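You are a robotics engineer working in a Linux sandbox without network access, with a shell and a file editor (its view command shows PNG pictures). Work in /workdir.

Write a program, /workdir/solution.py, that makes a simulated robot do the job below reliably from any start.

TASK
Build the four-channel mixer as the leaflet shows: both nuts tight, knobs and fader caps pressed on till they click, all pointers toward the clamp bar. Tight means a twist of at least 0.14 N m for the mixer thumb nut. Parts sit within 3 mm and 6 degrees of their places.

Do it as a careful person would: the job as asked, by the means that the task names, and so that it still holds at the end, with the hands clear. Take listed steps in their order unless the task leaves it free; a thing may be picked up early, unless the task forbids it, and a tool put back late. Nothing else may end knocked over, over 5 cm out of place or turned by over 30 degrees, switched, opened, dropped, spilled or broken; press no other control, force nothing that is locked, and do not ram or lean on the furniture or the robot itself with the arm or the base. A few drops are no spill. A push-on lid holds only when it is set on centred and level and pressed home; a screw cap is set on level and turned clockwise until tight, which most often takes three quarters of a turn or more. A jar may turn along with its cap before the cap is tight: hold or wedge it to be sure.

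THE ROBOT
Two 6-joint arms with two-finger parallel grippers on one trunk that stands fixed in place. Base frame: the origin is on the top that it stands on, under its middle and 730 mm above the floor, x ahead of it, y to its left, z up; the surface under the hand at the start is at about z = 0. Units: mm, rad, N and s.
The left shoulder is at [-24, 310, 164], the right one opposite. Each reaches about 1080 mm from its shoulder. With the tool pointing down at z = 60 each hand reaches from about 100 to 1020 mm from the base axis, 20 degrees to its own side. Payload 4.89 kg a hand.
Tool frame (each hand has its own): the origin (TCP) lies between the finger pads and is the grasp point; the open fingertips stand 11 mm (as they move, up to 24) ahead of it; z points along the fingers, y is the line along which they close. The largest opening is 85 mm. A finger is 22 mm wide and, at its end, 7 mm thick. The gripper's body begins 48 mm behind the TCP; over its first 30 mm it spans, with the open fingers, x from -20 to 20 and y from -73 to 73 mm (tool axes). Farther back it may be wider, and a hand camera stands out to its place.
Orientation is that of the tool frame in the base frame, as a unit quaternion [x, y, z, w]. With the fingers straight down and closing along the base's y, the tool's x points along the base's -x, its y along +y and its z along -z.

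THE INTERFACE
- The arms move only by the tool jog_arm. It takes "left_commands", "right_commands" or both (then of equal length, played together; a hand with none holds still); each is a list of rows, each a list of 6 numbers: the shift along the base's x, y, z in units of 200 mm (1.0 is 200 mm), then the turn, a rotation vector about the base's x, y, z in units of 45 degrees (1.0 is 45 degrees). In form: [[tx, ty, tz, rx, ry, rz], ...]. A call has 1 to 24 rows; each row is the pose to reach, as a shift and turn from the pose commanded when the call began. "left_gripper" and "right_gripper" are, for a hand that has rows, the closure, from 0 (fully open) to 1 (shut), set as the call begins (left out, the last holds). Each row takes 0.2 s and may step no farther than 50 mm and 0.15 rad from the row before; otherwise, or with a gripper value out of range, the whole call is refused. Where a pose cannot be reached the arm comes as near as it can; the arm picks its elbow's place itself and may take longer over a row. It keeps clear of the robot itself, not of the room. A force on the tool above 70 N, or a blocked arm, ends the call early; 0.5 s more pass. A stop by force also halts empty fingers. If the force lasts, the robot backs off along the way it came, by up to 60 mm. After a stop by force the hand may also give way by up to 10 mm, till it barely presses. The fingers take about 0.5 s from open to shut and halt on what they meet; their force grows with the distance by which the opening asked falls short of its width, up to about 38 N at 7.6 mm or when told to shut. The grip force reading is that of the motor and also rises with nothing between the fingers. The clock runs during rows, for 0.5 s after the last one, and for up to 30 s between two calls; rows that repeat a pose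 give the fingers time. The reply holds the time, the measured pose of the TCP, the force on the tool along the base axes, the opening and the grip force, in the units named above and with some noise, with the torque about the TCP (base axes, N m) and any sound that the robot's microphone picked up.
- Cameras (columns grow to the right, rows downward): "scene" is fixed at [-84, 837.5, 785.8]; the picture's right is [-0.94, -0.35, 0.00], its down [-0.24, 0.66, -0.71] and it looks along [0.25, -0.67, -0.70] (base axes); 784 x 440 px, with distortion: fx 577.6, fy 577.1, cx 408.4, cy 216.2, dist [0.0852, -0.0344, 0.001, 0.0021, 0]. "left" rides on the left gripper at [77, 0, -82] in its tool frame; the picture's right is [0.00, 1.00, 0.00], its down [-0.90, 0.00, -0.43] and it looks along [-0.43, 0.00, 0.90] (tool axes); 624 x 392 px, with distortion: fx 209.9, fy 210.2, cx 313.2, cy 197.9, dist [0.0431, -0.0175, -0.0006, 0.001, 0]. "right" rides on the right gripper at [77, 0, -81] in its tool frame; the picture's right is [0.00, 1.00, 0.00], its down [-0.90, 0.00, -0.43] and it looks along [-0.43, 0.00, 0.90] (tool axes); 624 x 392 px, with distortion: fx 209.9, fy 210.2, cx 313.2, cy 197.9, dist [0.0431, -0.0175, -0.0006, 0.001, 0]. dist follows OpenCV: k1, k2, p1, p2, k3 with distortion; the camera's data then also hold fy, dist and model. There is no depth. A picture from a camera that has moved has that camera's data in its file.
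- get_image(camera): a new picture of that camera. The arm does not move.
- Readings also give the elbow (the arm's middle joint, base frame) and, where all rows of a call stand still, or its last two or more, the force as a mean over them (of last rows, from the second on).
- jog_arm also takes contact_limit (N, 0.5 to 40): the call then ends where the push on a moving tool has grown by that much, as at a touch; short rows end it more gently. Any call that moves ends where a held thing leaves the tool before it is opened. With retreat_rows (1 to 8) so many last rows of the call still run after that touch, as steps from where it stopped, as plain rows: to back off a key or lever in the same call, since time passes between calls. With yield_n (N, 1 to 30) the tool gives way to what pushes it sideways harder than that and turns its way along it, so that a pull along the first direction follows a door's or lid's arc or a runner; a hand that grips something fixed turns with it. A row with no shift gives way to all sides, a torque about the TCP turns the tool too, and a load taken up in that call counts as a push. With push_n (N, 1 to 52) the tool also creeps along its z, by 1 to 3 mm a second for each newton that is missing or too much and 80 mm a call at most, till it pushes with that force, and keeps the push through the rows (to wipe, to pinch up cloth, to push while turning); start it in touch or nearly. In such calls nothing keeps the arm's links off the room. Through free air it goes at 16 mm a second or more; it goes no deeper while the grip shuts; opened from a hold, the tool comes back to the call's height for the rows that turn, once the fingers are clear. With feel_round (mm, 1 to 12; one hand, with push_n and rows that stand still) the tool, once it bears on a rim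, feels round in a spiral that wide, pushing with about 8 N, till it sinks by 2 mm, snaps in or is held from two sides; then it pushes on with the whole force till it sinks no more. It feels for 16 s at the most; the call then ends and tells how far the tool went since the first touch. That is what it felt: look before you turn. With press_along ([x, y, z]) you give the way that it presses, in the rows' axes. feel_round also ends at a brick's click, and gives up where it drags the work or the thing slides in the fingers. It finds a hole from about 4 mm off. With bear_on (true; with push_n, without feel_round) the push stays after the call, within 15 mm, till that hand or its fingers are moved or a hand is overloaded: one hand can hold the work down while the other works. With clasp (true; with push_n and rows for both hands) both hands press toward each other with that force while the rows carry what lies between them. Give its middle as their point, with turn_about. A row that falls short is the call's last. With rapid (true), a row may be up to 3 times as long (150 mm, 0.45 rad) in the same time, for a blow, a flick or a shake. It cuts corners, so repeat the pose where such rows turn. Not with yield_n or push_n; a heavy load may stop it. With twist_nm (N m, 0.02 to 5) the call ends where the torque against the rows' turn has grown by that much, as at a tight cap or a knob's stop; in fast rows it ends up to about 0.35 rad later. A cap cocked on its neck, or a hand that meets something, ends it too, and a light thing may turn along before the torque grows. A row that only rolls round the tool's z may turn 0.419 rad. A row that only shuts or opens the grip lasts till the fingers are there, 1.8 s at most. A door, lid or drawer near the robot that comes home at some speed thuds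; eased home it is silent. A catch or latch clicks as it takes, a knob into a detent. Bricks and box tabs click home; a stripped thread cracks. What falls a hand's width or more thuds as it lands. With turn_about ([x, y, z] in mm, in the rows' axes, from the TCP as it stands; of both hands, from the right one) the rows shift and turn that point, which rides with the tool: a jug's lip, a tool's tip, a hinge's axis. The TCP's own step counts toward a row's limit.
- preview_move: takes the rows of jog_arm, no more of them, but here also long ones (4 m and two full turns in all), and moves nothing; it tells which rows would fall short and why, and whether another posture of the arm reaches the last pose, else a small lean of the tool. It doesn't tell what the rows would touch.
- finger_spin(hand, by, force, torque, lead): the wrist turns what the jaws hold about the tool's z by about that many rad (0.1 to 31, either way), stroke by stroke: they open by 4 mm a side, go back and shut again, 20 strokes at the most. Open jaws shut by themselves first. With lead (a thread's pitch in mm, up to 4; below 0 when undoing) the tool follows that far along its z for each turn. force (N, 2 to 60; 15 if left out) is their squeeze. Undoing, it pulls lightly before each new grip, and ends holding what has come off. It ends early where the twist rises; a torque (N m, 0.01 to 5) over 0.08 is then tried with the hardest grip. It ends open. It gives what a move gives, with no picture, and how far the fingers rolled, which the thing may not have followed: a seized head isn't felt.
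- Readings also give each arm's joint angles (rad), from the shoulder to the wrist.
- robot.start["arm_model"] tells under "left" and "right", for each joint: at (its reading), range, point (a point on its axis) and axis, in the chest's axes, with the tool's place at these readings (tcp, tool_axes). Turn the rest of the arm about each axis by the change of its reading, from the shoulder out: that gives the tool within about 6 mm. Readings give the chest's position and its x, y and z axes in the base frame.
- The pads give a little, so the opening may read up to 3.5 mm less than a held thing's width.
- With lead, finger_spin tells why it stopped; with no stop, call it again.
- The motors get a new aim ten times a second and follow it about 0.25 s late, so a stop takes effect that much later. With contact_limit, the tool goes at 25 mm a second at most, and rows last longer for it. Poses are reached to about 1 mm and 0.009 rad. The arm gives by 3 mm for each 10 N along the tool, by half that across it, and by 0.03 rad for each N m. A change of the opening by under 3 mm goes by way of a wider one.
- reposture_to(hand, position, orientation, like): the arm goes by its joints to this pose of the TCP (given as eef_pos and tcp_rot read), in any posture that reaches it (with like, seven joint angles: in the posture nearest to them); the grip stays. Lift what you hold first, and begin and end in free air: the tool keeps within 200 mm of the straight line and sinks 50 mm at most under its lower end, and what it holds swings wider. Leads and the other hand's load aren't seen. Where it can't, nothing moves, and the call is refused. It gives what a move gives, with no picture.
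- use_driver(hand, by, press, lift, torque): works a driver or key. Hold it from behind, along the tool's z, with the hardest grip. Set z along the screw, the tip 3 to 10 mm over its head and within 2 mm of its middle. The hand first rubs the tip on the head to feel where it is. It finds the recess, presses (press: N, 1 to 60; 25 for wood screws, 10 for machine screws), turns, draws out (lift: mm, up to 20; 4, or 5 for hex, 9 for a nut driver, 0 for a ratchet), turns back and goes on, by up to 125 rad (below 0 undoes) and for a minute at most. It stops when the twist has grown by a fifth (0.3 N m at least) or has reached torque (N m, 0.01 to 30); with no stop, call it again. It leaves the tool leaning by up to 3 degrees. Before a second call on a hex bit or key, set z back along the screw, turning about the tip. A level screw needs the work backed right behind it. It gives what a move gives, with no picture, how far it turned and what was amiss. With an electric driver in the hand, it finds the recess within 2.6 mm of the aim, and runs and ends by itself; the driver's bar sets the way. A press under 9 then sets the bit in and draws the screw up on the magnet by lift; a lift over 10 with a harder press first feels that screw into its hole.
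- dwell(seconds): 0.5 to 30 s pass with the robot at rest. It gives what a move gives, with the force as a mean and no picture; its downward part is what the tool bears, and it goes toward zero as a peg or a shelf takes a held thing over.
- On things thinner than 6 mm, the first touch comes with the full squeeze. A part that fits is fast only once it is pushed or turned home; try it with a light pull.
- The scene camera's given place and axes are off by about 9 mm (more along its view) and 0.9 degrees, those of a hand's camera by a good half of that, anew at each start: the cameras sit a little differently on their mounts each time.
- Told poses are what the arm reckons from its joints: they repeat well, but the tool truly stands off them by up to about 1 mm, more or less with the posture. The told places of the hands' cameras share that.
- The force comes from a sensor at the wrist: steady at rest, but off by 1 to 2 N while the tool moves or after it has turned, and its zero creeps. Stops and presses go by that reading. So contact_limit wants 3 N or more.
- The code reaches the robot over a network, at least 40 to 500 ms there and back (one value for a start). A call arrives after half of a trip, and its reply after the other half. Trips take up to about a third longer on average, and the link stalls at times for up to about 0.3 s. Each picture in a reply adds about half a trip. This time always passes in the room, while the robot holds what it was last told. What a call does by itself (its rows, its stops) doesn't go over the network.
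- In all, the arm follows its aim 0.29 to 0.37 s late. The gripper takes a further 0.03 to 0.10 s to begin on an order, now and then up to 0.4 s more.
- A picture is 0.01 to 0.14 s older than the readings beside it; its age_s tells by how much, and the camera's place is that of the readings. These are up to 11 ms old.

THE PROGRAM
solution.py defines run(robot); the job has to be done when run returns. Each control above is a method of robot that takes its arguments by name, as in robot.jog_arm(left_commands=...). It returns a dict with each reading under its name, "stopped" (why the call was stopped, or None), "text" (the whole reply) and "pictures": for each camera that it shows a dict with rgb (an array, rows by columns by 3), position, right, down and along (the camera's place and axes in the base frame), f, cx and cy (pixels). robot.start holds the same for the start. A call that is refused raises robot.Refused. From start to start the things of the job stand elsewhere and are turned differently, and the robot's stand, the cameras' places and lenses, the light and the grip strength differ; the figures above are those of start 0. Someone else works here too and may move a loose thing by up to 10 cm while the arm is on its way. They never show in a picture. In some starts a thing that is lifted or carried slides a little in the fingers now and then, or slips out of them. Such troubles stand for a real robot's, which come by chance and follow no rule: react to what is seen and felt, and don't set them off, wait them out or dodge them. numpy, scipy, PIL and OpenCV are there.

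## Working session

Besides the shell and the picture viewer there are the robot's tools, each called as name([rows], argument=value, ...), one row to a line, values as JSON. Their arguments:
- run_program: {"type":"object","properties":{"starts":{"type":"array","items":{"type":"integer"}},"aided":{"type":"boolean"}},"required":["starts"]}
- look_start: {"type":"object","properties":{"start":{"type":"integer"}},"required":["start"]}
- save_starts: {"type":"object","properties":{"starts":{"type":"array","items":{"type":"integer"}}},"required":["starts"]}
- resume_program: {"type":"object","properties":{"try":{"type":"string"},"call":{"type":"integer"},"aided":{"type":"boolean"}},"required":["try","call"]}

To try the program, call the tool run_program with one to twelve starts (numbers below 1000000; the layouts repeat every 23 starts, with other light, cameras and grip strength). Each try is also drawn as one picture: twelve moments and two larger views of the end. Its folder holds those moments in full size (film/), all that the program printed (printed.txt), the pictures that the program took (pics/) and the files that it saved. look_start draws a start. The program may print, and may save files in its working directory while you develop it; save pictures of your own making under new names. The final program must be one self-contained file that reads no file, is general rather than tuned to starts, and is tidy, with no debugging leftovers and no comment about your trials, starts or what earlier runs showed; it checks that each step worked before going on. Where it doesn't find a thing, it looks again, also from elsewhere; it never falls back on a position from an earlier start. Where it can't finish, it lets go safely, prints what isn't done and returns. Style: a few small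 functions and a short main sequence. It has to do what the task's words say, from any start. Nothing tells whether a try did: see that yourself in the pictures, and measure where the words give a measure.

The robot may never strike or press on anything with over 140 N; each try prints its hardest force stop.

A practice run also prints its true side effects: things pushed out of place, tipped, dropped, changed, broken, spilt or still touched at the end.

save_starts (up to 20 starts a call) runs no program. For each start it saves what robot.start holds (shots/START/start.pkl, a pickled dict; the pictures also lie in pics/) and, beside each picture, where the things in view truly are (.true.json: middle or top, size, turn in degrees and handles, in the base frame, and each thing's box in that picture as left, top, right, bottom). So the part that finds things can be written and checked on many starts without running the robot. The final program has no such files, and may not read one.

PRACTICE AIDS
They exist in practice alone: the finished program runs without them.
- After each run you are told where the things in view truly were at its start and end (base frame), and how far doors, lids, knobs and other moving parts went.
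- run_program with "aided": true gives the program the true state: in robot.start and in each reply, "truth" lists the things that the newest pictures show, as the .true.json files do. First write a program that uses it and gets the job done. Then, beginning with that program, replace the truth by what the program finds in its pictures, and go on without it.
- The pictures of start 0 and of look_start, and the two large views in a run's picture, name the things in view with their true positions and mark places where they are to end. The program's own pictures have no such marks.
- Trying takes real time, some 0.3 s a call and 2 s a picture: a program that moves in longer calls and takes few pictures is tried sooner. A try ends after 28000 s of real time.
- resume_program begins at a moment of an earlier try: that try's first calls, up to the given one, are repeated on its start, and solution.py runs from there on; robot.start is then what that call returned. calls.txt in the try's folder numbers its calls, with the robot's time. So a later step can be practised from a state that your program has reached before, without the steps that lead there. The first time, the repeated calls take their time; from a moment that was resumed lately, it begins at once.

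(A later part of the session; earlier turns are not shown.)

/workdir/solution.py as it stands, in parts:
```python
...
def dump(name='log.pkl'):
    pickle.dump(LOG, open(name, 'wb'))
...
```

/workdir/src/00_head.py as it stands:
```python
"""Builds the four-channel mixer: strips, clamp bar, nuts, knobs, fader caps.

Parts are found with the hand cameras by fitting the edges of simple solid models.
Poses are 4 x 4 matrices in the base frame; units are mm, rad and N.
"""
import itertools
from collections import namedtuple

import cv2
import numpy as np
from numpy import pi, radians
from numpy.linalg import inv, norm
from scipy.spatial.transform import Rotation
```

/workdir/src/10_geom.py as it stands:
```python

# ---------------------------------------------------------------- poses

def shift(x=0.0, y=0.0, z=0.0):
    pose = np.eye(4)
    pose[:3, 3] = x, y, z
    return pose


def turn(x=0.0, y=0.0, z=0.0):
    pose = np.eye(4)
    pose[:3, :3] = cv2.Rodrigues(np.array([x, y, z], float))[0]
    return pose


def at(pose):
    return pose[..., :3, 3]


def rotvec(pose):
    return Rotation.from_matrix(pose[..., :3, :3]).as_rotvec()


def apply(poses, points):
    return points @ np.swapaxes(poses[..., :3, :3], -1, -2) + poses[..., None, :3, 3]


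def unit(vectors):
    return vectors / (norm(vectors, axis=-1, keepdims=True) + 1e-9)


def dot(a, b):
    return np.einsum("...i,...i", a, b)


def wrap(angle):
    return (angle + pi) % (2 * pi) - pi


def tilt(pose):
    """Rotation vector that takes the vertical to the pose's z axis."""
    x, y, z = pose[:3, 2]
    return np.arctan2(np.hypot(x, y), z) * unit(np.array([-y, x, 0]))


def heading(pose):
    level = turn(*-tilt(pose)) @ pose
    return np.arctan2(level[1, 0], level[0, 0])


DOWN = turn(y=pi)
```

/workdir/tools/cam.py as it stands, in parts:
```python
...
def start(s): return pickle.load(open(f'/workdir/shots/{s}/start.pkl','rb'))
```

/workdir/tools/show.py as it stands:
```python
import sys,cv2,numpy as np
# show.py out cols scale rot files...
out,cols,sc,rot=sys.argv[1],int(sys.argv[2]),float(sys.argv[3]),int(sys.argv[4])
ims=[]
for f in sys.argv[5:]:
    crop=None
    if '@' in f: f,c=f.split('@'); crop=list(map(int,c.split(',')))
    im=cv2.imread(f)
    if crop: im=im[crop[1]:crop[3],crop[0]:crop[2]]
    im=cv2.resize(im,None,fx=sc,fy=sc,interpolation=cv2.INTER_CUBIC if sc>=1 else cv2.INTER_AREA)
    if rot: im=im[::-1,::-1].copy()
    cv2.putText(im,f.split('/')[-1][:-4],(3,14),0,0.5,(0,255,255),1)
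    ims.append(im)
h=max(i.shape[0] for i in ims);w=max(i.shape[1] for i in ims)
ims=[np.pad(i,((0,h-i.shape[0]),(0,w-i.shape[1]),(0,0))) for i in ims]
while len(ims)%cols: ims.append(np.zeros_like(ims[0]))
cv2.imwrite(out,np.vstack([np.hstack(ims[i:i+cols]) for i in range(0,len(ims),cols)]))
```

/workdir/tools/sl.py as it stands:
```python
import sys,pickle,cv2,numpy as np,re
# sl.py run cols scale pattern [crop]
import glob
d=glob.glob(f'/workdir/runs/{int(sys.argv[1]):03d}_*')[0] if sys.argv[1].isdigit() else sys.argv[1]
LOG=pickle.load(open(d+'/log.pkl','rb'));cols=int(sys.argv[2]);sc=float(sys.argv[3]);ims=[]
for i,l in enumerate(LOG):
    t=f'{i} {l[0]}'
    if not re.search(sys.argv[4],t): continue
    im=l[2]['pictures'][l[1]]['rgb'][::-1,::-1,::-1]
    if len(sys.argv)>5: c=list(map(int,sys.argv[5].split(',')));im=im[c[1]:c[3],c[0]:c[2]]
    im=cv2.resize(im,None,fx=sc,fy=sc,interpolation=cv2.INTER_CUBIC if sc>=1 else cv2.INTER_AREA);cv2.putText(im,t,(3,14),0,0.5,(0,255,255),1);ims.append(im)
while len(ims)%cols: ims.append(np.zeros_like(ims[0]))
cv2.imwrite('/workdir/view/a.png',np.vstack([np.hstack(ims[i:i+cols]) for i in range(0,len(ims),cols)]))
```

View /workdir/view/a.png

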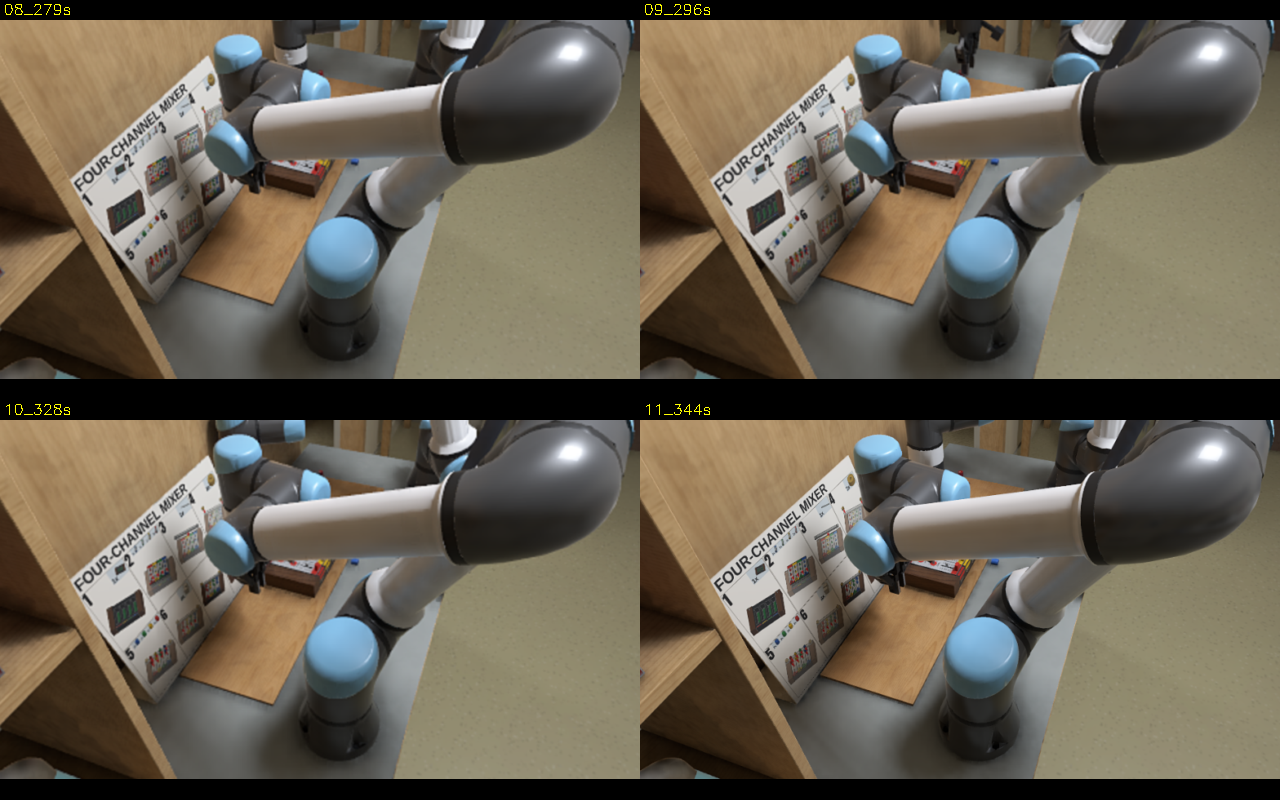

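```bash
cd /workdir && cat > src/20_shapes.py <<'E'

# ---------------------------------------------------------------- shapes

Block = namedtuple("Block", "centre half sides colour")  # an upright box (4 sides) or drum; if flat, a print


def box(x0, x1, y0, y1, z0, z1, colour=None):
    low, high = np.array([x0, y0, z0]), np.array([x1, y1, z1])
    return Block((low + high) / 2, abs(high - low) / 2, 4, colour)


def drum(x, y, radius, z0, z1, colour=None, sides=24):
    return box(x - radius, x + radius, y - radius, y + radius, z0, z1, colour)._replace(sides=sides)


def distance(block, points):
    """Signed distance of points from a block."""
    local = points - block.centre
    over = abs(local) - block.half
    if block.sides > 4:
        over = np.stack([np.hypot(local[..., 0], local[..., 1]) - block.half[0], over[..., 2]], -1)
    return norm(np.maximum(over, 0), axis=-1) + np.minimum(over.max(-1), 0)


CASE_HULL = [box(-74, 74, -111, 111, -43, 2), box(48, 70, -110, 110, 2, 26), box(-66, -56, -65, 65, 2, 20)]

# The workplace, in the bench frame: origin on the table under the board's middle, x toward the wall.
TABLE, BOARD = box(-350, 222, -600, 600, -40, 0), box(-101, 101, -400, 400, 0, 9)
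ROOM = [(shift(), [TABLE, BOARD, box(222, 400, -560, 900, -40, 2000), drum(190, -462, 16, 160, 2000),
                   box(-60, 400, 598, 900, -40, 2000), box(178, 222, 45, 478, 0, 300)]),
        (shift(111) @ turn(y=radians(13)), [box(0, 60, 45, 478, 0, 312)])]
# The robot's own fixed parts: the mast, its bracket and the arms' feet.
TRUNK = [(shift(), [drum(0, 0, 50, 0, 80), box(-110, 82, -24, 24, 80, 122), drum(60, 420, 76, 0, 100), drum(60, -420, 76, 0, 100)]),
         (shift(z=110) @ turn(y=-0.13), [drum(0, 0, 28, 0, 800)])]

E
cat > src/40_arm.py <<'E'

# ---------------------------------------------------------------- arm geometry

UPPER_ARM, FOREARM, SHOULDER_OFFSET, WRIST_OFFSET, WRIST_LINK, HAND = 425, 392, 138, 134, 100, 242


def tip_reach(gap):
    """How far the fingertips stand ahead of the TCP at this opening."""
    return 11 + 57.15 * (np.sqrt(1 - (gap / 114.3 - 0.088) ** 2) - 0.755)


def finger_points(gap):
    """Points on the fingers' surfaces, as balls (x, y, z, radius) in the tool frame."""
    tip = tip_reach(gap)
    return np.array([(x, side * (gap / 2 + out), tip - back, 0) for side in (-1, 1) for x in (-11, -4, 4, 11)
                     for out, back in ((0, 0), (7, 0), (10, 10), (13, 20), (15, 32))])


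def hand_balls(gap):
    """Balls round the finger links, the gripper's body and the camera."""
    tip = tip_reach(gap)
    half = [(gap / 2 + 10, tip - 46, 14), (gap / 2 + 21, tip - 53, 12), (gap / 4 + 36, tip / 2 - 64, 16), (50, -72, 18), (14, -80, 30)]
    body = [(0, 0, -z, 40) for z in (110, 140, 170)] + [(0, 0, -z, 44) for z in (205, 240, 260)]
    return np.array([(0, s * y, z, r) for y, z, r in half for s in (-1, 1)] + body + [(84, 0, -95, 27), (52, 0, -108, 16)])


def posture(foot, poses):
    """For each tool pose: balls round the arm's near links, round its wrist, and whether the joints allow it."""
    side, up, axis = -np.sign(foot[1]), np.array([0, 0, 1.0]), poses[:, :3, 2]
    wrist = at(poses) - HAND * axis - foot
    span = np.hypot(wrist[:, 0], wrist[:, 1])
    azimuth = np.arctan2(wrist[:, 1], wrist[:, 0]) - side * np.arcsin(np.minimum(WRIST_OFFSET / span, 1))
    ahead = np.c_[np.cos(azimuth), np.sin(azimuth), 0 * azimuth]
    left = np.cross(up, ahead)
    link, inward = unit(np.cross(axis, left)), side * left
    joint = wrist - WRIST_LINK * link - WRIST_OFFSET * inward
    length = norm(joint, axis=1)
    bend = np.arccos(np.clip((UPPER_ARM ** 2 + length ** 2 - FOREARM ** 2) / (2 * UPPER_ARM * length), -1, 1))
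    rise = np.arctan2(joint[:, 2], dot(joint, ahead)) + bend
    elbow = UPPER_ARM * (np.cos(rise)[:, None] * ahead + np.sin(rise)[:, None] * up)
    roll = np.arccos(np.clip(-dot(poses[:, :3, 0], link), -1, 1))
    allowed = (span > WRIST_OFFSET + 40) & (length > 135) & (length < 790) & (roll < radians(168)) & (abs(dot(axis, left)) < 0.92)

    def chain(a, b, radius, count):
        return [np.c_[foot + a + (b - a) * f, np.full(len(poses), radius)] for f in np.linspace(0, 1, count)]

    out = SHOULDER_OFFSET * inward
    near = chain(0 * out, out, 64, 4) + chain(out, elbow + out, 54, 9) + chain(elbow + out, elbow, 62, 3) + chain(elbow, 0.8 * joint + 0.2 * elbow, 44, 6)
    far = chain(joint, wrist - WRIST_LINK * link, 47, 4) + chain(wrist - 1.15 * WRIST_LINK * link, wrist - 50 * link, 45, 2)
    return np.stack(near, 1), np.stack(far, 1), allowed


def carried(poses, balls):
    return np.concatenate([apply(poses, balls[:, :3]), np.broadcast_to(balls[:, 3:], (len(poses), len(balls), 1))], 2)


def room_between(a, b):
    """Least gap between two sets of balls, per pose."""
    squared = dot(a[..., :3], a[..., :3])[:, :, None] + dot(b[..., :3], b[..., :3])[:, None] - 2 * a[..., :3] @ np.swapaxes(b[..., :3], 1, 2)
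    return (np.sqrt(abs(squared)) - a[:, :, None, 3] - b[:, None, :, 3]).min((1, 2))


def room_around(balls, solids):
    """Least gap between balls and posed blocks, per pose."""
    least = np.full(len(balls), np.inf)
    for pose, blocks in solids:
        local = apply(inv(pose), balls[..., :3])
        for block in blocks:
            least = np.minimum(least, (distance(block, local) - balls[..., 3]).min(1))
    return least

E
cat > dev/s1.py <<'E'
import pickle, time
LOG = []
def tool(x, y, z, yaw=0, lean=(0, 0)):
    return shift(x, y, z) @ turn(radians(lean[0]), radians(lean[1])) @ turn(z=radians(yaw)) @ DOWN
def extra(r): return [l[:300] for l in r['text'].split('\n') if not l.startswith(('left_','right_','chest','clock','head')) and 'joints allow' not in l]
class Arm:
    def __init__(s, robot, side):
        s.robot, s.side = robot, side
        s.foot = np.add(robot.start['arm_model'][side]['point'][0], robot.start['chest position'])
        s.read(robot.start); s.aim = s.pose; s.solids = list(TRUNK)
    def read(s, r):
        s.r = r; s.pose = shift(*r[s.side + '_eef_pos']); s.pose[:3, :3] = Rotation.from_quat(r[s.side + '_tcp_rot']).as_matrix(); s.gap = r[s.side + '_finger_gap']
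    def balls(s):
        near, far, _ = posture(s.foot, s.aim[None]); return np.concatenate([near, far, carried(s.aim[None], np.r_[hand_balls(s.gap), finger_points(s.gap)])], 1)
    def margin(s, poses):
        near, far, ok = posture(s.foot, poses); hand = carried(poses, np.r_[hand_balls(s.gap), finger_points(s.gap)]); al = np.concatenate([near[:, 4:], far, hand], 1)
        return np.where(ok, np.min([room_around(al[:, 2:], s.solids), room_between(hand, near), room_between(al, s.other.balls())], 0), -99)
    def coords(s, pose):
        up = pose @ DOWN; d = at(pose) - HAND * pose[:3, 2] - s.foot
        mid = np.arctan2(d[1], d[0]) + np.sign(s.foot[1]) * np.arcsin(min(1, WRIST_OFFSET / np.hypot(d[0], d[1])))
        return np.r_[at(pose), tilt(up)[:2], mid + wrap(heading(up) - mid)]
    def line(s, a, b, step=45, swing=0.14):
        a, b = s.coords(a), s.coords(b)
        n = int(max(norm((b - a)[:3]) / step, (norm((b - a)[3:]) * 1.1) / swing)) + 1
        return [shift(*c[:3]) @ turn(*c[3:5]) @ turn(z=c[5]) @ DOWN for c in np.linspace(a, b, n + 1)[1:]]
    def play(s, poses, gap=None, **kw):
        for i in range(0, len(poses), 24):
            part = np.array(poses[i:i + 24])
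            kw[s.side + '_commands'] = np.c_[(at(part) - at(s.aim)) / 200, rotvec(part @ inv(s.aim)) / (pi / 4)].tolist()
            if gap is not None: kw[s.side + '_gripper'] = float(np.clip(1 - gap / 85, 0, 1))
            s.read(s.robot.jog_arm(**kw)); s.aim = part[-1]
            if extra(s.r): print('   !', s.side, extra(s.r))
            if s.r['stopped'] or 'out of reach' in s.r['text']: s.aim = s.pose; return False
        return True
    def go(s, goal, gap=None, hold=1, rapid=True):
        m = s.margin(np.array(s.line(s.aim, goal, 20, 0.1)))
        if m[-1] < 5 or m.min() < min(5, m[0] - 1): print('blocked', s.side, at(goal), m.round()); return False
        return s.play(s.line(s.aim, goal, 60 if rapid else 45, 0.35 if rapid else 0.14) + [goal] * hold, gap, **({'rapid': True} if rapid else {}))
    def err(s, goal=None):
        goal = s.aim if goal is None else goal
        return np.r_[at(s.pose) - at(goal), np.degrees(rotvec(s.pose @ inv(goal)))].round(2)
    def look(s, tag=''):
        r = s.robot.get_image(camera=s.side)
        LOG.append((tag, s.side, r, {k: v for k, v in s.r.items() if k != 'pictures'}))
        return r
def run(robot):
    np.set_printoptions(suppress=True, linewidth=200); t0 = time.time(); print('begin', t0)
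    L, R = Arm(robot, 'left'), Arm(robot, 'right'); L.other, R.other = R, L
    LOG.append(('start', 'left', robot.start, robot.start))
    L.go(tool(320, at(L.pose)[1], 260), 0); R.go(tool(330, -450, 260), 0)
    L.go(tool(320, 0, 240)); r = L.look('first')
    p = r['pictures']['left']; rgb = p['rgb'].astype(float)
    xs = np.arange(-200, 200, 2.); C = np.array([p['right'], p['down'], p['along']]).T
    K = np.array([[p['f'], 0, p['cx']], [0, p['fy'], p['cy']], [0, 0, 1]])
    pts = np.array([[x, y, 52] for x in range(250, 340, 10) for y in xs])
    uv = cv2.projectPoints((pts - p['position']) @ C, np.zeros(3), np.zeros(3), K, p['dist'])[0].reshape(-1, 2).astype(int)
    prof = np.convolve(rgb[uv[:, 1], uv[:, 0], 0].reshape(-1, len(xs)).mean(0), np.ones(111), 'valid')
    cy = min((82, 32, -18, -68, -118), key=lambda c: abs(c - xs[55 + prof.argmin()] + (20 if prof.argmin() == 0 else 0))); print('case', cy, xs[55 + prof.argmin()])
    bench = shift(293, cy)
    L.solids = R.solids = TRUNK + [(bench @ p, b) for p, b in ROOM] + [(bench @ shift(z=52), CASE_HULL)]
    for A, sg in ((L, 1), (R, -1)):
        for yaw in (110, -10, -130):
            if A.go(tool(293, cy, 170, sg * yaw)): print('cal', A.err()); A.look('cal')
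        if A.go(tool(330, cy + sg * 50, 120, 0)): print('cal', A.err()); A.look('cal')
        for goal in (tool(390, cy + sg * 110, 200), tool(170, sg * 110, 190, 0, (0, 15)), tool(290, cy + sg * 260, 200, 0, (0, 15)), tool(390, cy + sg * 420, 200), tool(290, cy + sg * 470, 200, 0, (0, 25))):
            if A.go(goal): print('survey', A.err()); A.look('survey')
        A.go(tool(330, sg * 370, 260))
    pickle.dump(LOG, open('log.pkl', 'wb')); print('end', time.time(), time.time() - t0, R.r['clock'])
E
cat src/00_head.py src/10_geom.py src/20_shapes.py src/40_arm.py dev/s1.py > solution.py
cat > /tmp/t.py <<'E'
import sys;sys.path.insert(0,'/workdir')
from solution import *
import solution
np.set_printoptions(precision=1,suppress=True,linewidth=200)
class Fake:
    def __init__(s,k): s.start=pickle.load(open(f'shots/{k}/start.pkl','rb'))
for k,cy in ((0,32),(8,-118),(9,82),(21,-68)):
    rb=Fake(k);L,R=Arm(rb,'left'),Arm(rb,'right');L.other,R.other=R,L
    for A in (L,R):
        near,far,ok=posture(A.foot,A.pose[None]);print(near[0,15],rb.start[A.side+'_elbow'],ok)
    def play(s,poses,gap=None,**kw): s.aim=s.pose=poses[-1];s.gap=0;return True
    Arm.play=play
    bench = shift(293, cy)
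    L.solids = R.solids = TRUNK + [(bench @ p, b) for p, b in ROOM] + [(bench @ shift(z=52), CASE_HULL)]
    L.go(tool(320, at(L.pose)[1], 260), 0); R.go(tool(330, -450, 260), 0);L.go(tool(320, 0, 240))
    for A, sg in ((L, 1), (R, -1)):
        for yaw in (110, -10, -130): A.go(tool(293, cy, 170, sg * yaw))
        A.go(tool(330, cy + sg * 50, 120, 0))
        for goal in (tool(390, cy + sg * 110, 200), tool(170, sg * 110, 190, 0, (0, 15)), tool(290, cy + sg * 260, 200, 0, (0, 15)), tool(390, cy + sg * 420, 200), tool(290, cy + sg * 470, 200, 0, (0, 25))): A.go(goal)
        A.go(tool(330, sg * 370, 260))
print(tool(0,0,0,0,(0,15))[:3,2])
E
python3 /tmp/t.py
```

```text
[ 84.8 400.9 587.7  62. ] [81.0, 394.9, 587.9] [ True]
[ -95.2 -377.   557.1   62. ] [-92.9, -370.0, 556.8] [ True]
[120.4 362.1 580.6  62. ] [114.9, 356.9, 580.9] [ True]
[  39.  -347.6  582.3   62. ] [46.0, -345.9, 582.1] [ True]
blocked left [390. 302. 200.] [76. 70. 65. 58. 49. 41. 33. 24. 13.  2.]
blocked left [290. 352. 200.] [ 74.  68.  63.  51.  41.  32.  20.   7.  -6. -19. -32.]
blocked left [330. 370. 260.] [75. 72. 62. 53. 48. 33. 20.  8. -2. -8. -8. -4.]
[-57.8 435.4 572.   62. ] [-58.9, 429.0, 572.1] [ True]
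[  34.3 -428.7  588.1   62. ] [32.2, -422.0, 588.0] [ True]
[ 54.9 422.  589.   62. ] [52.0, 416.1, 588.9] [ True]
[ -33.8 -413.   578.5   62. ] [-34.0, -405.9, 577.9] [ True]
blocked left [290. 402. 200.] [ 15.  10.   5.  -1.  -6. -12.]
[-0.3  0.  -1. ]
```

run_program(starts=[0,8,9,21], aided=true)

```text
start 0: the program ran to its end; ended at 51 s after 41 calls; force stops 0; side effects: none; picture: runs/012_start0/film.png
truly, at the start (base frame, mm): red channel strip middle [293.0, 331.0, 35.0], turned -88.0 degrees; yellow channel strip middle [293.0, 195.0, 35.0], turned -91.0 degrees; green channel strip middle [290.0, 471.0, 31.0], turned 17.0 degrees; blue channel strip middle [293.0, 263.0, 35.0], turned -92.0 degrees; clamp bar middle [217.0, -230.0, 14.0], turned -90.0 degrees; mixer thumb nut middle [317.0, -359.0, 16.0], turned -100.0 degrees; red mixer knob middle [403.0, -379.0, 9.0], turned -26.0 degrees; yellow mixer knob middle [312.0, -195.0, 18.0], turned 121.0 degrees; green mixer knob middle [469.0, -30.0, 9.0], turned -57.0 degrees; green mixer knob middle [406.0, -304.0, 9.0], turned -91.0 degrees; blue mixer knob middle [454.0, -267.0, 9.0], turned 5.0 degrees; blue mixer knob middle [171.0, -18.0, 8.0], turned 94.0 degrees; fader cap middle [448.0, -80.0, 7.0], turned 151.0 degrees; fader cap middle [408.0, -104.0, 11.0], turned 64.0 degrees; fader cap middle [470.0, -127.0, 7.0], turned 147.0 degrees; fader cap middle [153.0, -217.0, 7.0], turned -77.0 degrees
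truly, at the end (base frame, mm): red channel strip middle [293.0, 331.0, 35.0], turned -88.0 degrees; yellow channel strip middle [293.0, 195.0, 35.0], turned -91.0 degrees; green channel strip middle [290.0, 471.0, 31.0], turned 17.0 degrees; blue channel strip middle [293.0, 263.0, 35.0], turned -92.0 degrees; clamp bar middle [217.0, -230.0, 14.0], turned -90.0 degrees; mixer thumb nut middle [317.0, -359.0, 16.0], turned -100.0 degrees; red mixer knob middle [403.0, -379.0, 9.0], turned -26.0 degrees; yellow mixer knob middle [312.0, -195.0, 18.0], turned 121.0 degrees; green mixer knob middle [469.0, -30.0, 9.0], turned -57.0 degrees; green mixer knob middle [406.0, -304.0, 9.0], turned -91.0 degrees; blue mixer knob middle [454.0, -267.0, 9.0], turned 5.0 degrees; blue mixer knob middle [171.0, -18.0, 8.0], turned 94.0 degrees; fader cap middle [448.0, -80.0, 7.0], turned 151.0 degrees; fader cap middle [408.0, -104.0, 11.0], turned 64.0 degrees; fader cap middle [470.0, -127.0, 7.0], turned 147.0 degrees; fader cap middle [153.0, -217.0, 7.0], turned -77.0 degrees
begin 1797979414.8262405
case 82 62.0
cal [ 0.    0.3   0.5  -0.19  0.13 -0.05]
cal [-0.1   0.1   0.4   0.11 -0.01 -0.1 ]
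cal [-0.1  -0.1   0.2  -0.1  -0.05  0.05]
cal [ 0.2  -0.1  -0.3  -0.11  0.11 -0.11]
survey [ 0.1   0.    0.3  -0.23  0.11 -0.11]
survey [-0.1  -0.2   0.4   0.08 -0.18 -0.24]
survey [-0.5  -0.1   0.1  -0.24 -0.05 -0.08]
survey [0.1  0.1  0.2  0.11 0.11 0.  ]
   ! left ['the left forearm leant on something, up to 36 N', 'hardest press of base, trunk or arm so far: 32 N', 'stops so far: 1', 'stopped in row 3 (left hand): the arm was blocked (forearm on something outside); the commanded pose is now the measured one']
   ! left ['the left forearm leant on something, up to 16 N', 'hardest press of base, trunk or arm so far: 32 N', 'stops so far: 1']
   ! right ['hardest press of base, trunk or arm so far: 32 N', 'stops so far: 1']
cal [-0.5   0.8  -0.7  -0.22 -0.29 -0.11]
   ! right ['hardest press of base, trunk or arm so far: 32 N', 'stops so far: 1']
cal [-0.4   0.6  -0.9   0.21  0.25 -0.13]
   ! right ['hardest press of base, trunk or arm so far: 32 N', 'stops so far: 1']
cal [-0.5   0.4  -0.2  -0.21  0.1  -0.21]
   ! right ['hardest press of base, trunk or arm so far: 32 N', 'stops so far: 1']
cal [ 0.1   0.5  -0.1   0.11  0.11  0.11]
   ! right ['hardest press of base, trunk or arm so far: 32 N', 'stops so far: 1']
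survey [ 0.2   0.6  -0.3   0.23  0.11  0.11]
   ! right ['hardest press of base, trunk or arm so far: 32 N', 'stops so far: 1']
survey [ 0.1   0.4  -0.1   0.31 -0.05 -0.27]
   ! right ['hardest press of base, trunk or arm so far: 32 N', 'stops so far: 1']
survey [ 0.1   0.3  -0.3   0.3   0.06 -0.39]
   ! right ['hardest press of base, trunk or arm so far: 32 N', 'stops so far: 1']
survey [-0.5   0.7  -0.2   0.11 -0.11 -0.23]
   ! right ['hardest press of base, trunk or arm so far: 32 N', 'stops so far: 1']
survey [-0.2   1.    0.    0.17 -0.18 -0.27]
   ! right ['hardest press of base, trunk or arm so far: 32 N', 'stops so far: 1']
end 1797979495.4281282 80.60188817977905 50.7

start 8: the program ran to its end; ended at 57 s after 37 calls; force stops 0; side effects: none; picture: runs/012_start8/film.png
truly, at the start (base frame, mm): red channel strip middle [293.0, 181.0, 35.0], turned -88.0 degrees; yellow channel strip middle [293.0, 45.0, 35.0], turned -91.0 degrees; green channel strip middle [290.0, 326.0, 31.0], turned 152.0 degrees; blue channel strip middle [293.0, 113.0, 35.0], turned -92.0 degrees; clamp bar middle [217.0, -380.0, 14.0], turned -90.0 degrees; mixer thumb nut middle [407.0, -439.0, 11.0], turned -89.0 degrees; mixer thumb nut middle [458.0, -204.0, 7.0], turned 140.0 degrees; red mixer knob middle [293.0, -488.0, 18.0], turned 28.0 degrees; red mixer knob middle [440.0, -246.0, 9.0], turned 41.0 degrees; yellow mixer knob middle [144.0, -173.0, 9.0], turned -21.0 degrees; yellow mixer knob middle [111.0, -290.0, 9.0], turned -135.0 degrees; green mixer knob middle [430.0, -304.0, 9.0], turned -48.0 degrees; green mixer knob middle [463.0, -98.0, 9.0], turned 114.0 degrees; blue mixer knob middle [438.0, -439.0, 9.0], turned -70.0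 degrees; blue mixer knob middle [484.0, -356.0, 9.0], turned -167.0 degrees; fader cap middle [296.0, -559.0, 7.0], turned -135.0 degrees
truly, at the end (base frame, mm): red channel strip middle [293.0, 181.0, 35.0], turned -88.0 degrees; yellow channel strip middle [293.0, 45.0, 35.0], turned -91.0 degrees; green channel strip middle [290.0, 326.0, 31.0], turned 152.0 degrees; blue channel strip middle [293.0, 113.0, 35.0], turned -92.0 degrees; clamp bar middle [217.0, -380.0, 14.0], turned -90.0 degrees; mixer thumb nut middle [407.0, -439.0, 11.0], turned -89.0 degrees; mixer thumb nut middle [458.0, -204.0, 7.0], turned 140.0 degrees; red mixer knob middle [293.0, -488.0, 18.0], turned 28.0 degrees; red mixer knob middle [440.0, -246.0, 9.0], turned 41.0 degrees; yellow mixer knob middle [144.0, -173.0, 9.0], turned -21.0 degrees; yellow mixer knob middle [111.0, -290.0, 9.0], turned -135.0 degrees; green mixer knob middle [430.0, -304.0, 9.0], turned -48.0 degrees; green mixer knob middle [463.0, -98.0, 9.0], turned 114.0 degrees; blue mixer knob middle [438.0, -439.0, 9.0], turned -70.0 degrees; blue mixer knob middle [484.0, -356.0, 9.0], turned -167.0 degrees; fader cap middle [296.0, -559.0, 7.0], turned -135.0 degrees
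begin 1797979414.864018
case -118 -90.0
cal [ 0.1  -0.7  -0.4  -0.09  0.07 -0.05]
cal [ 0.1  -0.5  -0.4  -0.1   0.12 -0.21]
cal [ 0.1  -0.5  -0.6   0.1   0.05 -0.2 ]
cal [ 0.    0.2  -0.5  -0.11  0.23 -0.11]
survey [ 0.3   0.3  -0.3  -0.23  0.23 -0.23]
survey [-0.1   0.   -0.5  -0.24 -0.05 -0.08]
survey [ 0.1   0.    0.   -0.14  0.06 -0.21]
blocked left [390. 302. 200.] [76. 70. 65. 58. 49. 41. 33. 24. 13.  2.]
blocked left [290. 352. 200.] [ 74.  68.  63.  51.  41.  32.  20.   7.  -6. -19. -32.]
blocked left [330. 370. 260.] [75. 72. 62. 53. 48. 33. 20.  8. -2. -8. -8. -4.]
cal [-0.7  -0.2   0.1  -0.03 -0.16 -0.11]
cal [-0.4  -0.2   0.    0.01 -0.11 -0.02]
cal [-0.3  -0.1  -0.1   0.05  0.1  -0.05]
cal [-0.1  -0.1  -0.6   0.11  0.23  0.23]
survey [-0.5  -0.6   0.2   0.23  0.11  0.23]
survey [-0.2  -0.3   0.1  -0.13  0.06 -0.1 ]
survey [-0.5   0.1  -0.1  -0.01  0.06 -0.11]
survey [-0.1  -0.1   0.2   0.11  0.    0.  ]
survey [ 0.2   0.1   0.2   0.31 -0.04 -0.19]
end 1797979502.5464435 87.68242597579956 57.0

start 9: the program ran to its end; ended at 45 s after 42 calls; force stops 0; side effects: none; picture: runs/012_start9/film.png
truly, at the start (base frame, mm): red channel strip middle [293.0, 381.0, 35.0], turned -88.0 degrees; yellow channel strip middle [293.0, 245.0, 35.0], turned -91.0 degrees; green channel strip middle [289.0, 480.0, 35.0], turned 57.0 degrees; blue channel strip middle [293.0, 313.0, 35.0], turned -92.0 degrees; clamp bar middle [153.0, -154.0, 5.0], turned 77.0 degrees; mixer thumb nut middle [362.0, -174.0, 16.0], turned 176.0 degrees; mixer thumb nut middle [202.0, -339.0, 7.0], turned -42.0 degrees; red mixer knob middle [456.0, 16.0, 9.0], turned 85.0 degrees; red mixer knob middle [173.0, -20.0, 9.0], turned -2.0 degrees; yellow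 mixer knob middle [131.0, 6.0, 9.0], turned -7.0 degrees; yellow mixer knob middle [486.0, -57.0, 9.0], turned -102.0 degrees; green mixer knob middle [331.0, -328.0, 9.0], turned 8.0 degrees; green mixer knob middle [312.0, -165.0, 18.0], turned 109.0 degrees; blue mixer knob middle [460.0, -289.0, 9.0], turned 128.0 degrees; blue mixer knob middle [468.0, -19.0, 9.0], turned -151.0 degrees; fader cap middle [100.0, -177.0, 6.0], turned 75.0 degrees
truly, at the end (base frame, mm): red channel strip middle [293.0, 381.0, 35.0], turned -88.0 degrees; yellow channel strip middle [293.0, 245.0, 35.0], turned -91.0 degrees; green channel strip middle [289.0, 480.0, 35.0], turned 57.0 degrees; blue channel strip middle [293.0, 313.0, 35.0], turned -92.0 degrees; clamp bar middle [153.0, -154.0, 5.0], turned 77.0 degrees; mixer thumb nut middle [362.0, -174.0, 16.0], turned 176.0 degrees; mixer thumb nut middle [202.0, -339.0, 7.0], turned -42.0 degrees; red mixer knob middle [456.0, 16.0, 9.0], turned 85.0 degrees; red mixer knob middle [173.0, -20.0, 9.0], turned -2.0 degrees; yellow mixer knob middle [131.0, 6.0, 9.0], turned -7.0 degrees; yellow mixer knob middle [486.0, -57.0, 9.0], turned -102.0 degrees; green mixer knob middle [331.0, -328.0, 9.0], turned 8.0 degrees; green mixer knob middle [312.0, -165.0, 18.0], turned 109.0 degrees; blue mixer knob middle [460.0, -289.0, 9.0], turned 128.0 degrees; blue mixer knob middle [468.0, -19.0, 9.0], turned -151.0 degrees; fader cap middle [100.0, -177.0, 6.0], turned 75.0 degrees
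begin 1797979409.9500372
case 82 88.0
cal [ 0.2  -0.1   0.   -0.12  0.23 -0.05]
cal [ 0.1  -0.3  -0.1   0.11 -0.01  0.02]
cal [ 0.1  -0.4  -0.3   0.   -0.    0.05]
cal [ 0.7  -0.6   0.3  -0.23 -0.34 -0.  ]
survey [-0.2  -0.4   0.3   0.    0.   -0.11]
survey [-0.2   0.1  -0.3  -0.14 -0.07 -0.21]
survey [-0.1   0.   -0.1   0.    0.06  0.  ]
survey [-0.2  -0.3   0.    0.11  0.    0.11]
survey [ 0.1   0.2   0.5  -0.09  0.07  0.14]
cal [-0.6  -0.4  -0.1  -0.16  0.03  0.05]
cal [-0.1  -0.4   0.4   0.12 -0.1  -0.02]
cal [-0.2  -0.3   0.2   0.15  0.06  0.2 ]
cal [-0.6   0.    0.2   0.11 -0.11 -0.11]
survey [ 0.1  -0.3   0.3   0.23 -0.11  0.  ]
survey [ 0.    0.1  -0.1  -0.14 -0.07 -0.21]
survey [ 0.1  -0.1   0.1  -0.13  0.06 -0.1 ]
survey [-0.6  -0.7  -0.2  -0.23  0.11 -0.11]
survey [ 0.2   0.1   0.6   0.   -0.18  0.  ]
end 1797979485.640241 75.69020462036133 44.8

start 21: the program ran to its end; ended at 41 s after 40 calls; force stops 0; side effects: none; picture: runs/012_start21/film.png
truly, at the start (base frame, mm): red channel strip middle [193.0, 245.0, 35.0], turned -1.0 degrees; yellow channel strip middle [293.0, 95.0, 35.0], turned -91.0 degrees; green channel strip middle [291.0, 375.0, 31.0], turned -152.0 degrees; blue channel strip middle [293.0, 163.0, 35.0], turned -92.0 degrees; clamp bar middle [180.0, -199.0, 5.0], turned 89.0 degrees; mixer thumb nut middle [466.0, -393.0, 7.0], turned -25.0 degrees; mixer thumb nut middle [280.0, -447.0, 16.0], turned 142.0 degrees; red mixer knob middle [439.0, -469.0, 9.0], turned -31.0 degrees; red mixer knob middle [446.0, -97.0, 9.0], turned 30.0 degrees; yellow mixer knob middle [476.0, -216.0, 9.0], turned 128.0 degrees; yellow mixer knob middle [416.0, -529.0, 9.0], turned -83.0 degrees; green mixer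 knob middle [90.0, -227.0, 9.0], turned -131.0 degrees; green mixer knob middle [417.0, -155.0, 9.0], turned 29.0 degrees; blue mixer knob middle [296.0, -537.0, 9.0], turned -74.0 degrees; blue mixer knob middle [383.0, -495.0, 8.0], turned 169.0 degrees; fader cap middle [116.0, -13.0, 7.0], turned -79.0 degrees
truly, at the end (base frame, mm): red channel strip middle [193.0, 245.0, 35.0], turned -1.0 degrees; yellow channel strip middle [293.0, 95.0, 35.0], turned -91.0 degrees; green channel strip middle [291.0, 375.0, 31.0], turned -152.0 degrees; blue channel strip middle [293.0, 163.0, 35.0], turned -92.0 degrees; clamp bar middle [180.0, -199.0, 5.0], turned 89.0 degrees; mixer thumb nut middle [466.0, -393.0, 7.0], turned -25.0 degrees; mixer thumb nut middle [280.0, -447.0, 16.0], turned 142.0 degrees; red mixer knob middle [439.0, -469.0, 9.0], turned -31.0 degrees; red mixer knob middle [446.0, -97.0, 9.0], turned 30.0 degrees; yellow mixer knob middle [476.0, -216.0, 9.0], turned 128.0 degrees; yellow mixer knob middle [416.0, -529.0, 9.0], turned -83.0 degrees; green mixer knob middle [90.0, -227.0, 9.0], turned -131.0 degrees; green mixer knob middle [417.0, -155.0, 9.0], turned 29.0 degrees; blue mixer knob middle [296.0, -537.0, 9.0], turned -74.0 degrees; blue mixer knob middle [383.0, -495.0, 8.0], turned 169.0 degrees; fader cap middle [116.0, -13.0, 7.0], turned -79.0 degrees
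begin 1797979414.5214121
case -68 -68.0
cal [-0.2  -0.3  -0.1  -0.04 -0.25 -0.05]
cal [-0.3  -0.3  -0.2  -0.24 -0.09  0.02]
cal [-0.4  -0.3  -0.4   0.   -0.    0.05]
cal [-0.6  -0.1  -0.3   0.11  0.11  0.11]
survey [-0.3  -0.3  -0.3   0.    0.11  0.  ]
survey [ 0.1   0.   -0.2   0.01 -0.3   0.11]
survey [-0.1   0.4  -0.4   0.01 -0.18  0.11]
survey [-0.3   0.6  -0.1  -0.    0.11  0.23]
blocked left [290. 402. 200.] [ 15.  10.   5.  -1.  -6. -12.]
cal [-0.1   0.5   0.5   0.09  0.07  0.05]
cal [-0.1  -0.2   0.5  -0.01  0.11 -0.13]
cal [-0.1  -0.1   0.2  -0.16  0.2  -0.05]
cal [ 0.1   0.2  -0.1   0.   -0.11 -0.11]
survey [-0.1   0.4   0.1   0.11 -0.11  0.11]
survey [-0.7  -0.1   0.3   0.01 -0.07  0.11]
survey [-0.8   0.3   0.1   0.13  0.06  0.1 ]
survey [-0.4  -0.5   0.2  -0.11  0.11  0.11]
survey [ 0.2   0.3  -0.1  -0.09 -0.04  0.14]
end 1797979484.1324818 69.61107039451599 41.3
```

```bash
cd /workdir; grep -h -E 'begin|end' runs/01[2-5]*/printed.txt
```

```text
begin 1797979414.8262405
end 1797979495.4281282 80.60188817977905 50.7
begin 1797979414.5214121
end 1797979484.1324818 69.61107039451599 41.3
begin 1797979414.864018
end 1797979502.5464435 87.68242597579956 57.0
begin 1797979409.9500372
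end 1797979485.640241 75.69020462036133 44.8
```

```bash
cd /workdir && python3 tools/sl.py runs/012_start9 4 0.78 '.'; grep -n -i -B1 -A3 blocked runs/012_start0/calls.txt | head -20; python3 tools/show.py view/b.png 3 0.9 0 runs/012_start0/film/0[4-6]* runs/012_start9/film/0[4-6]*
```

```text
(no output)
```

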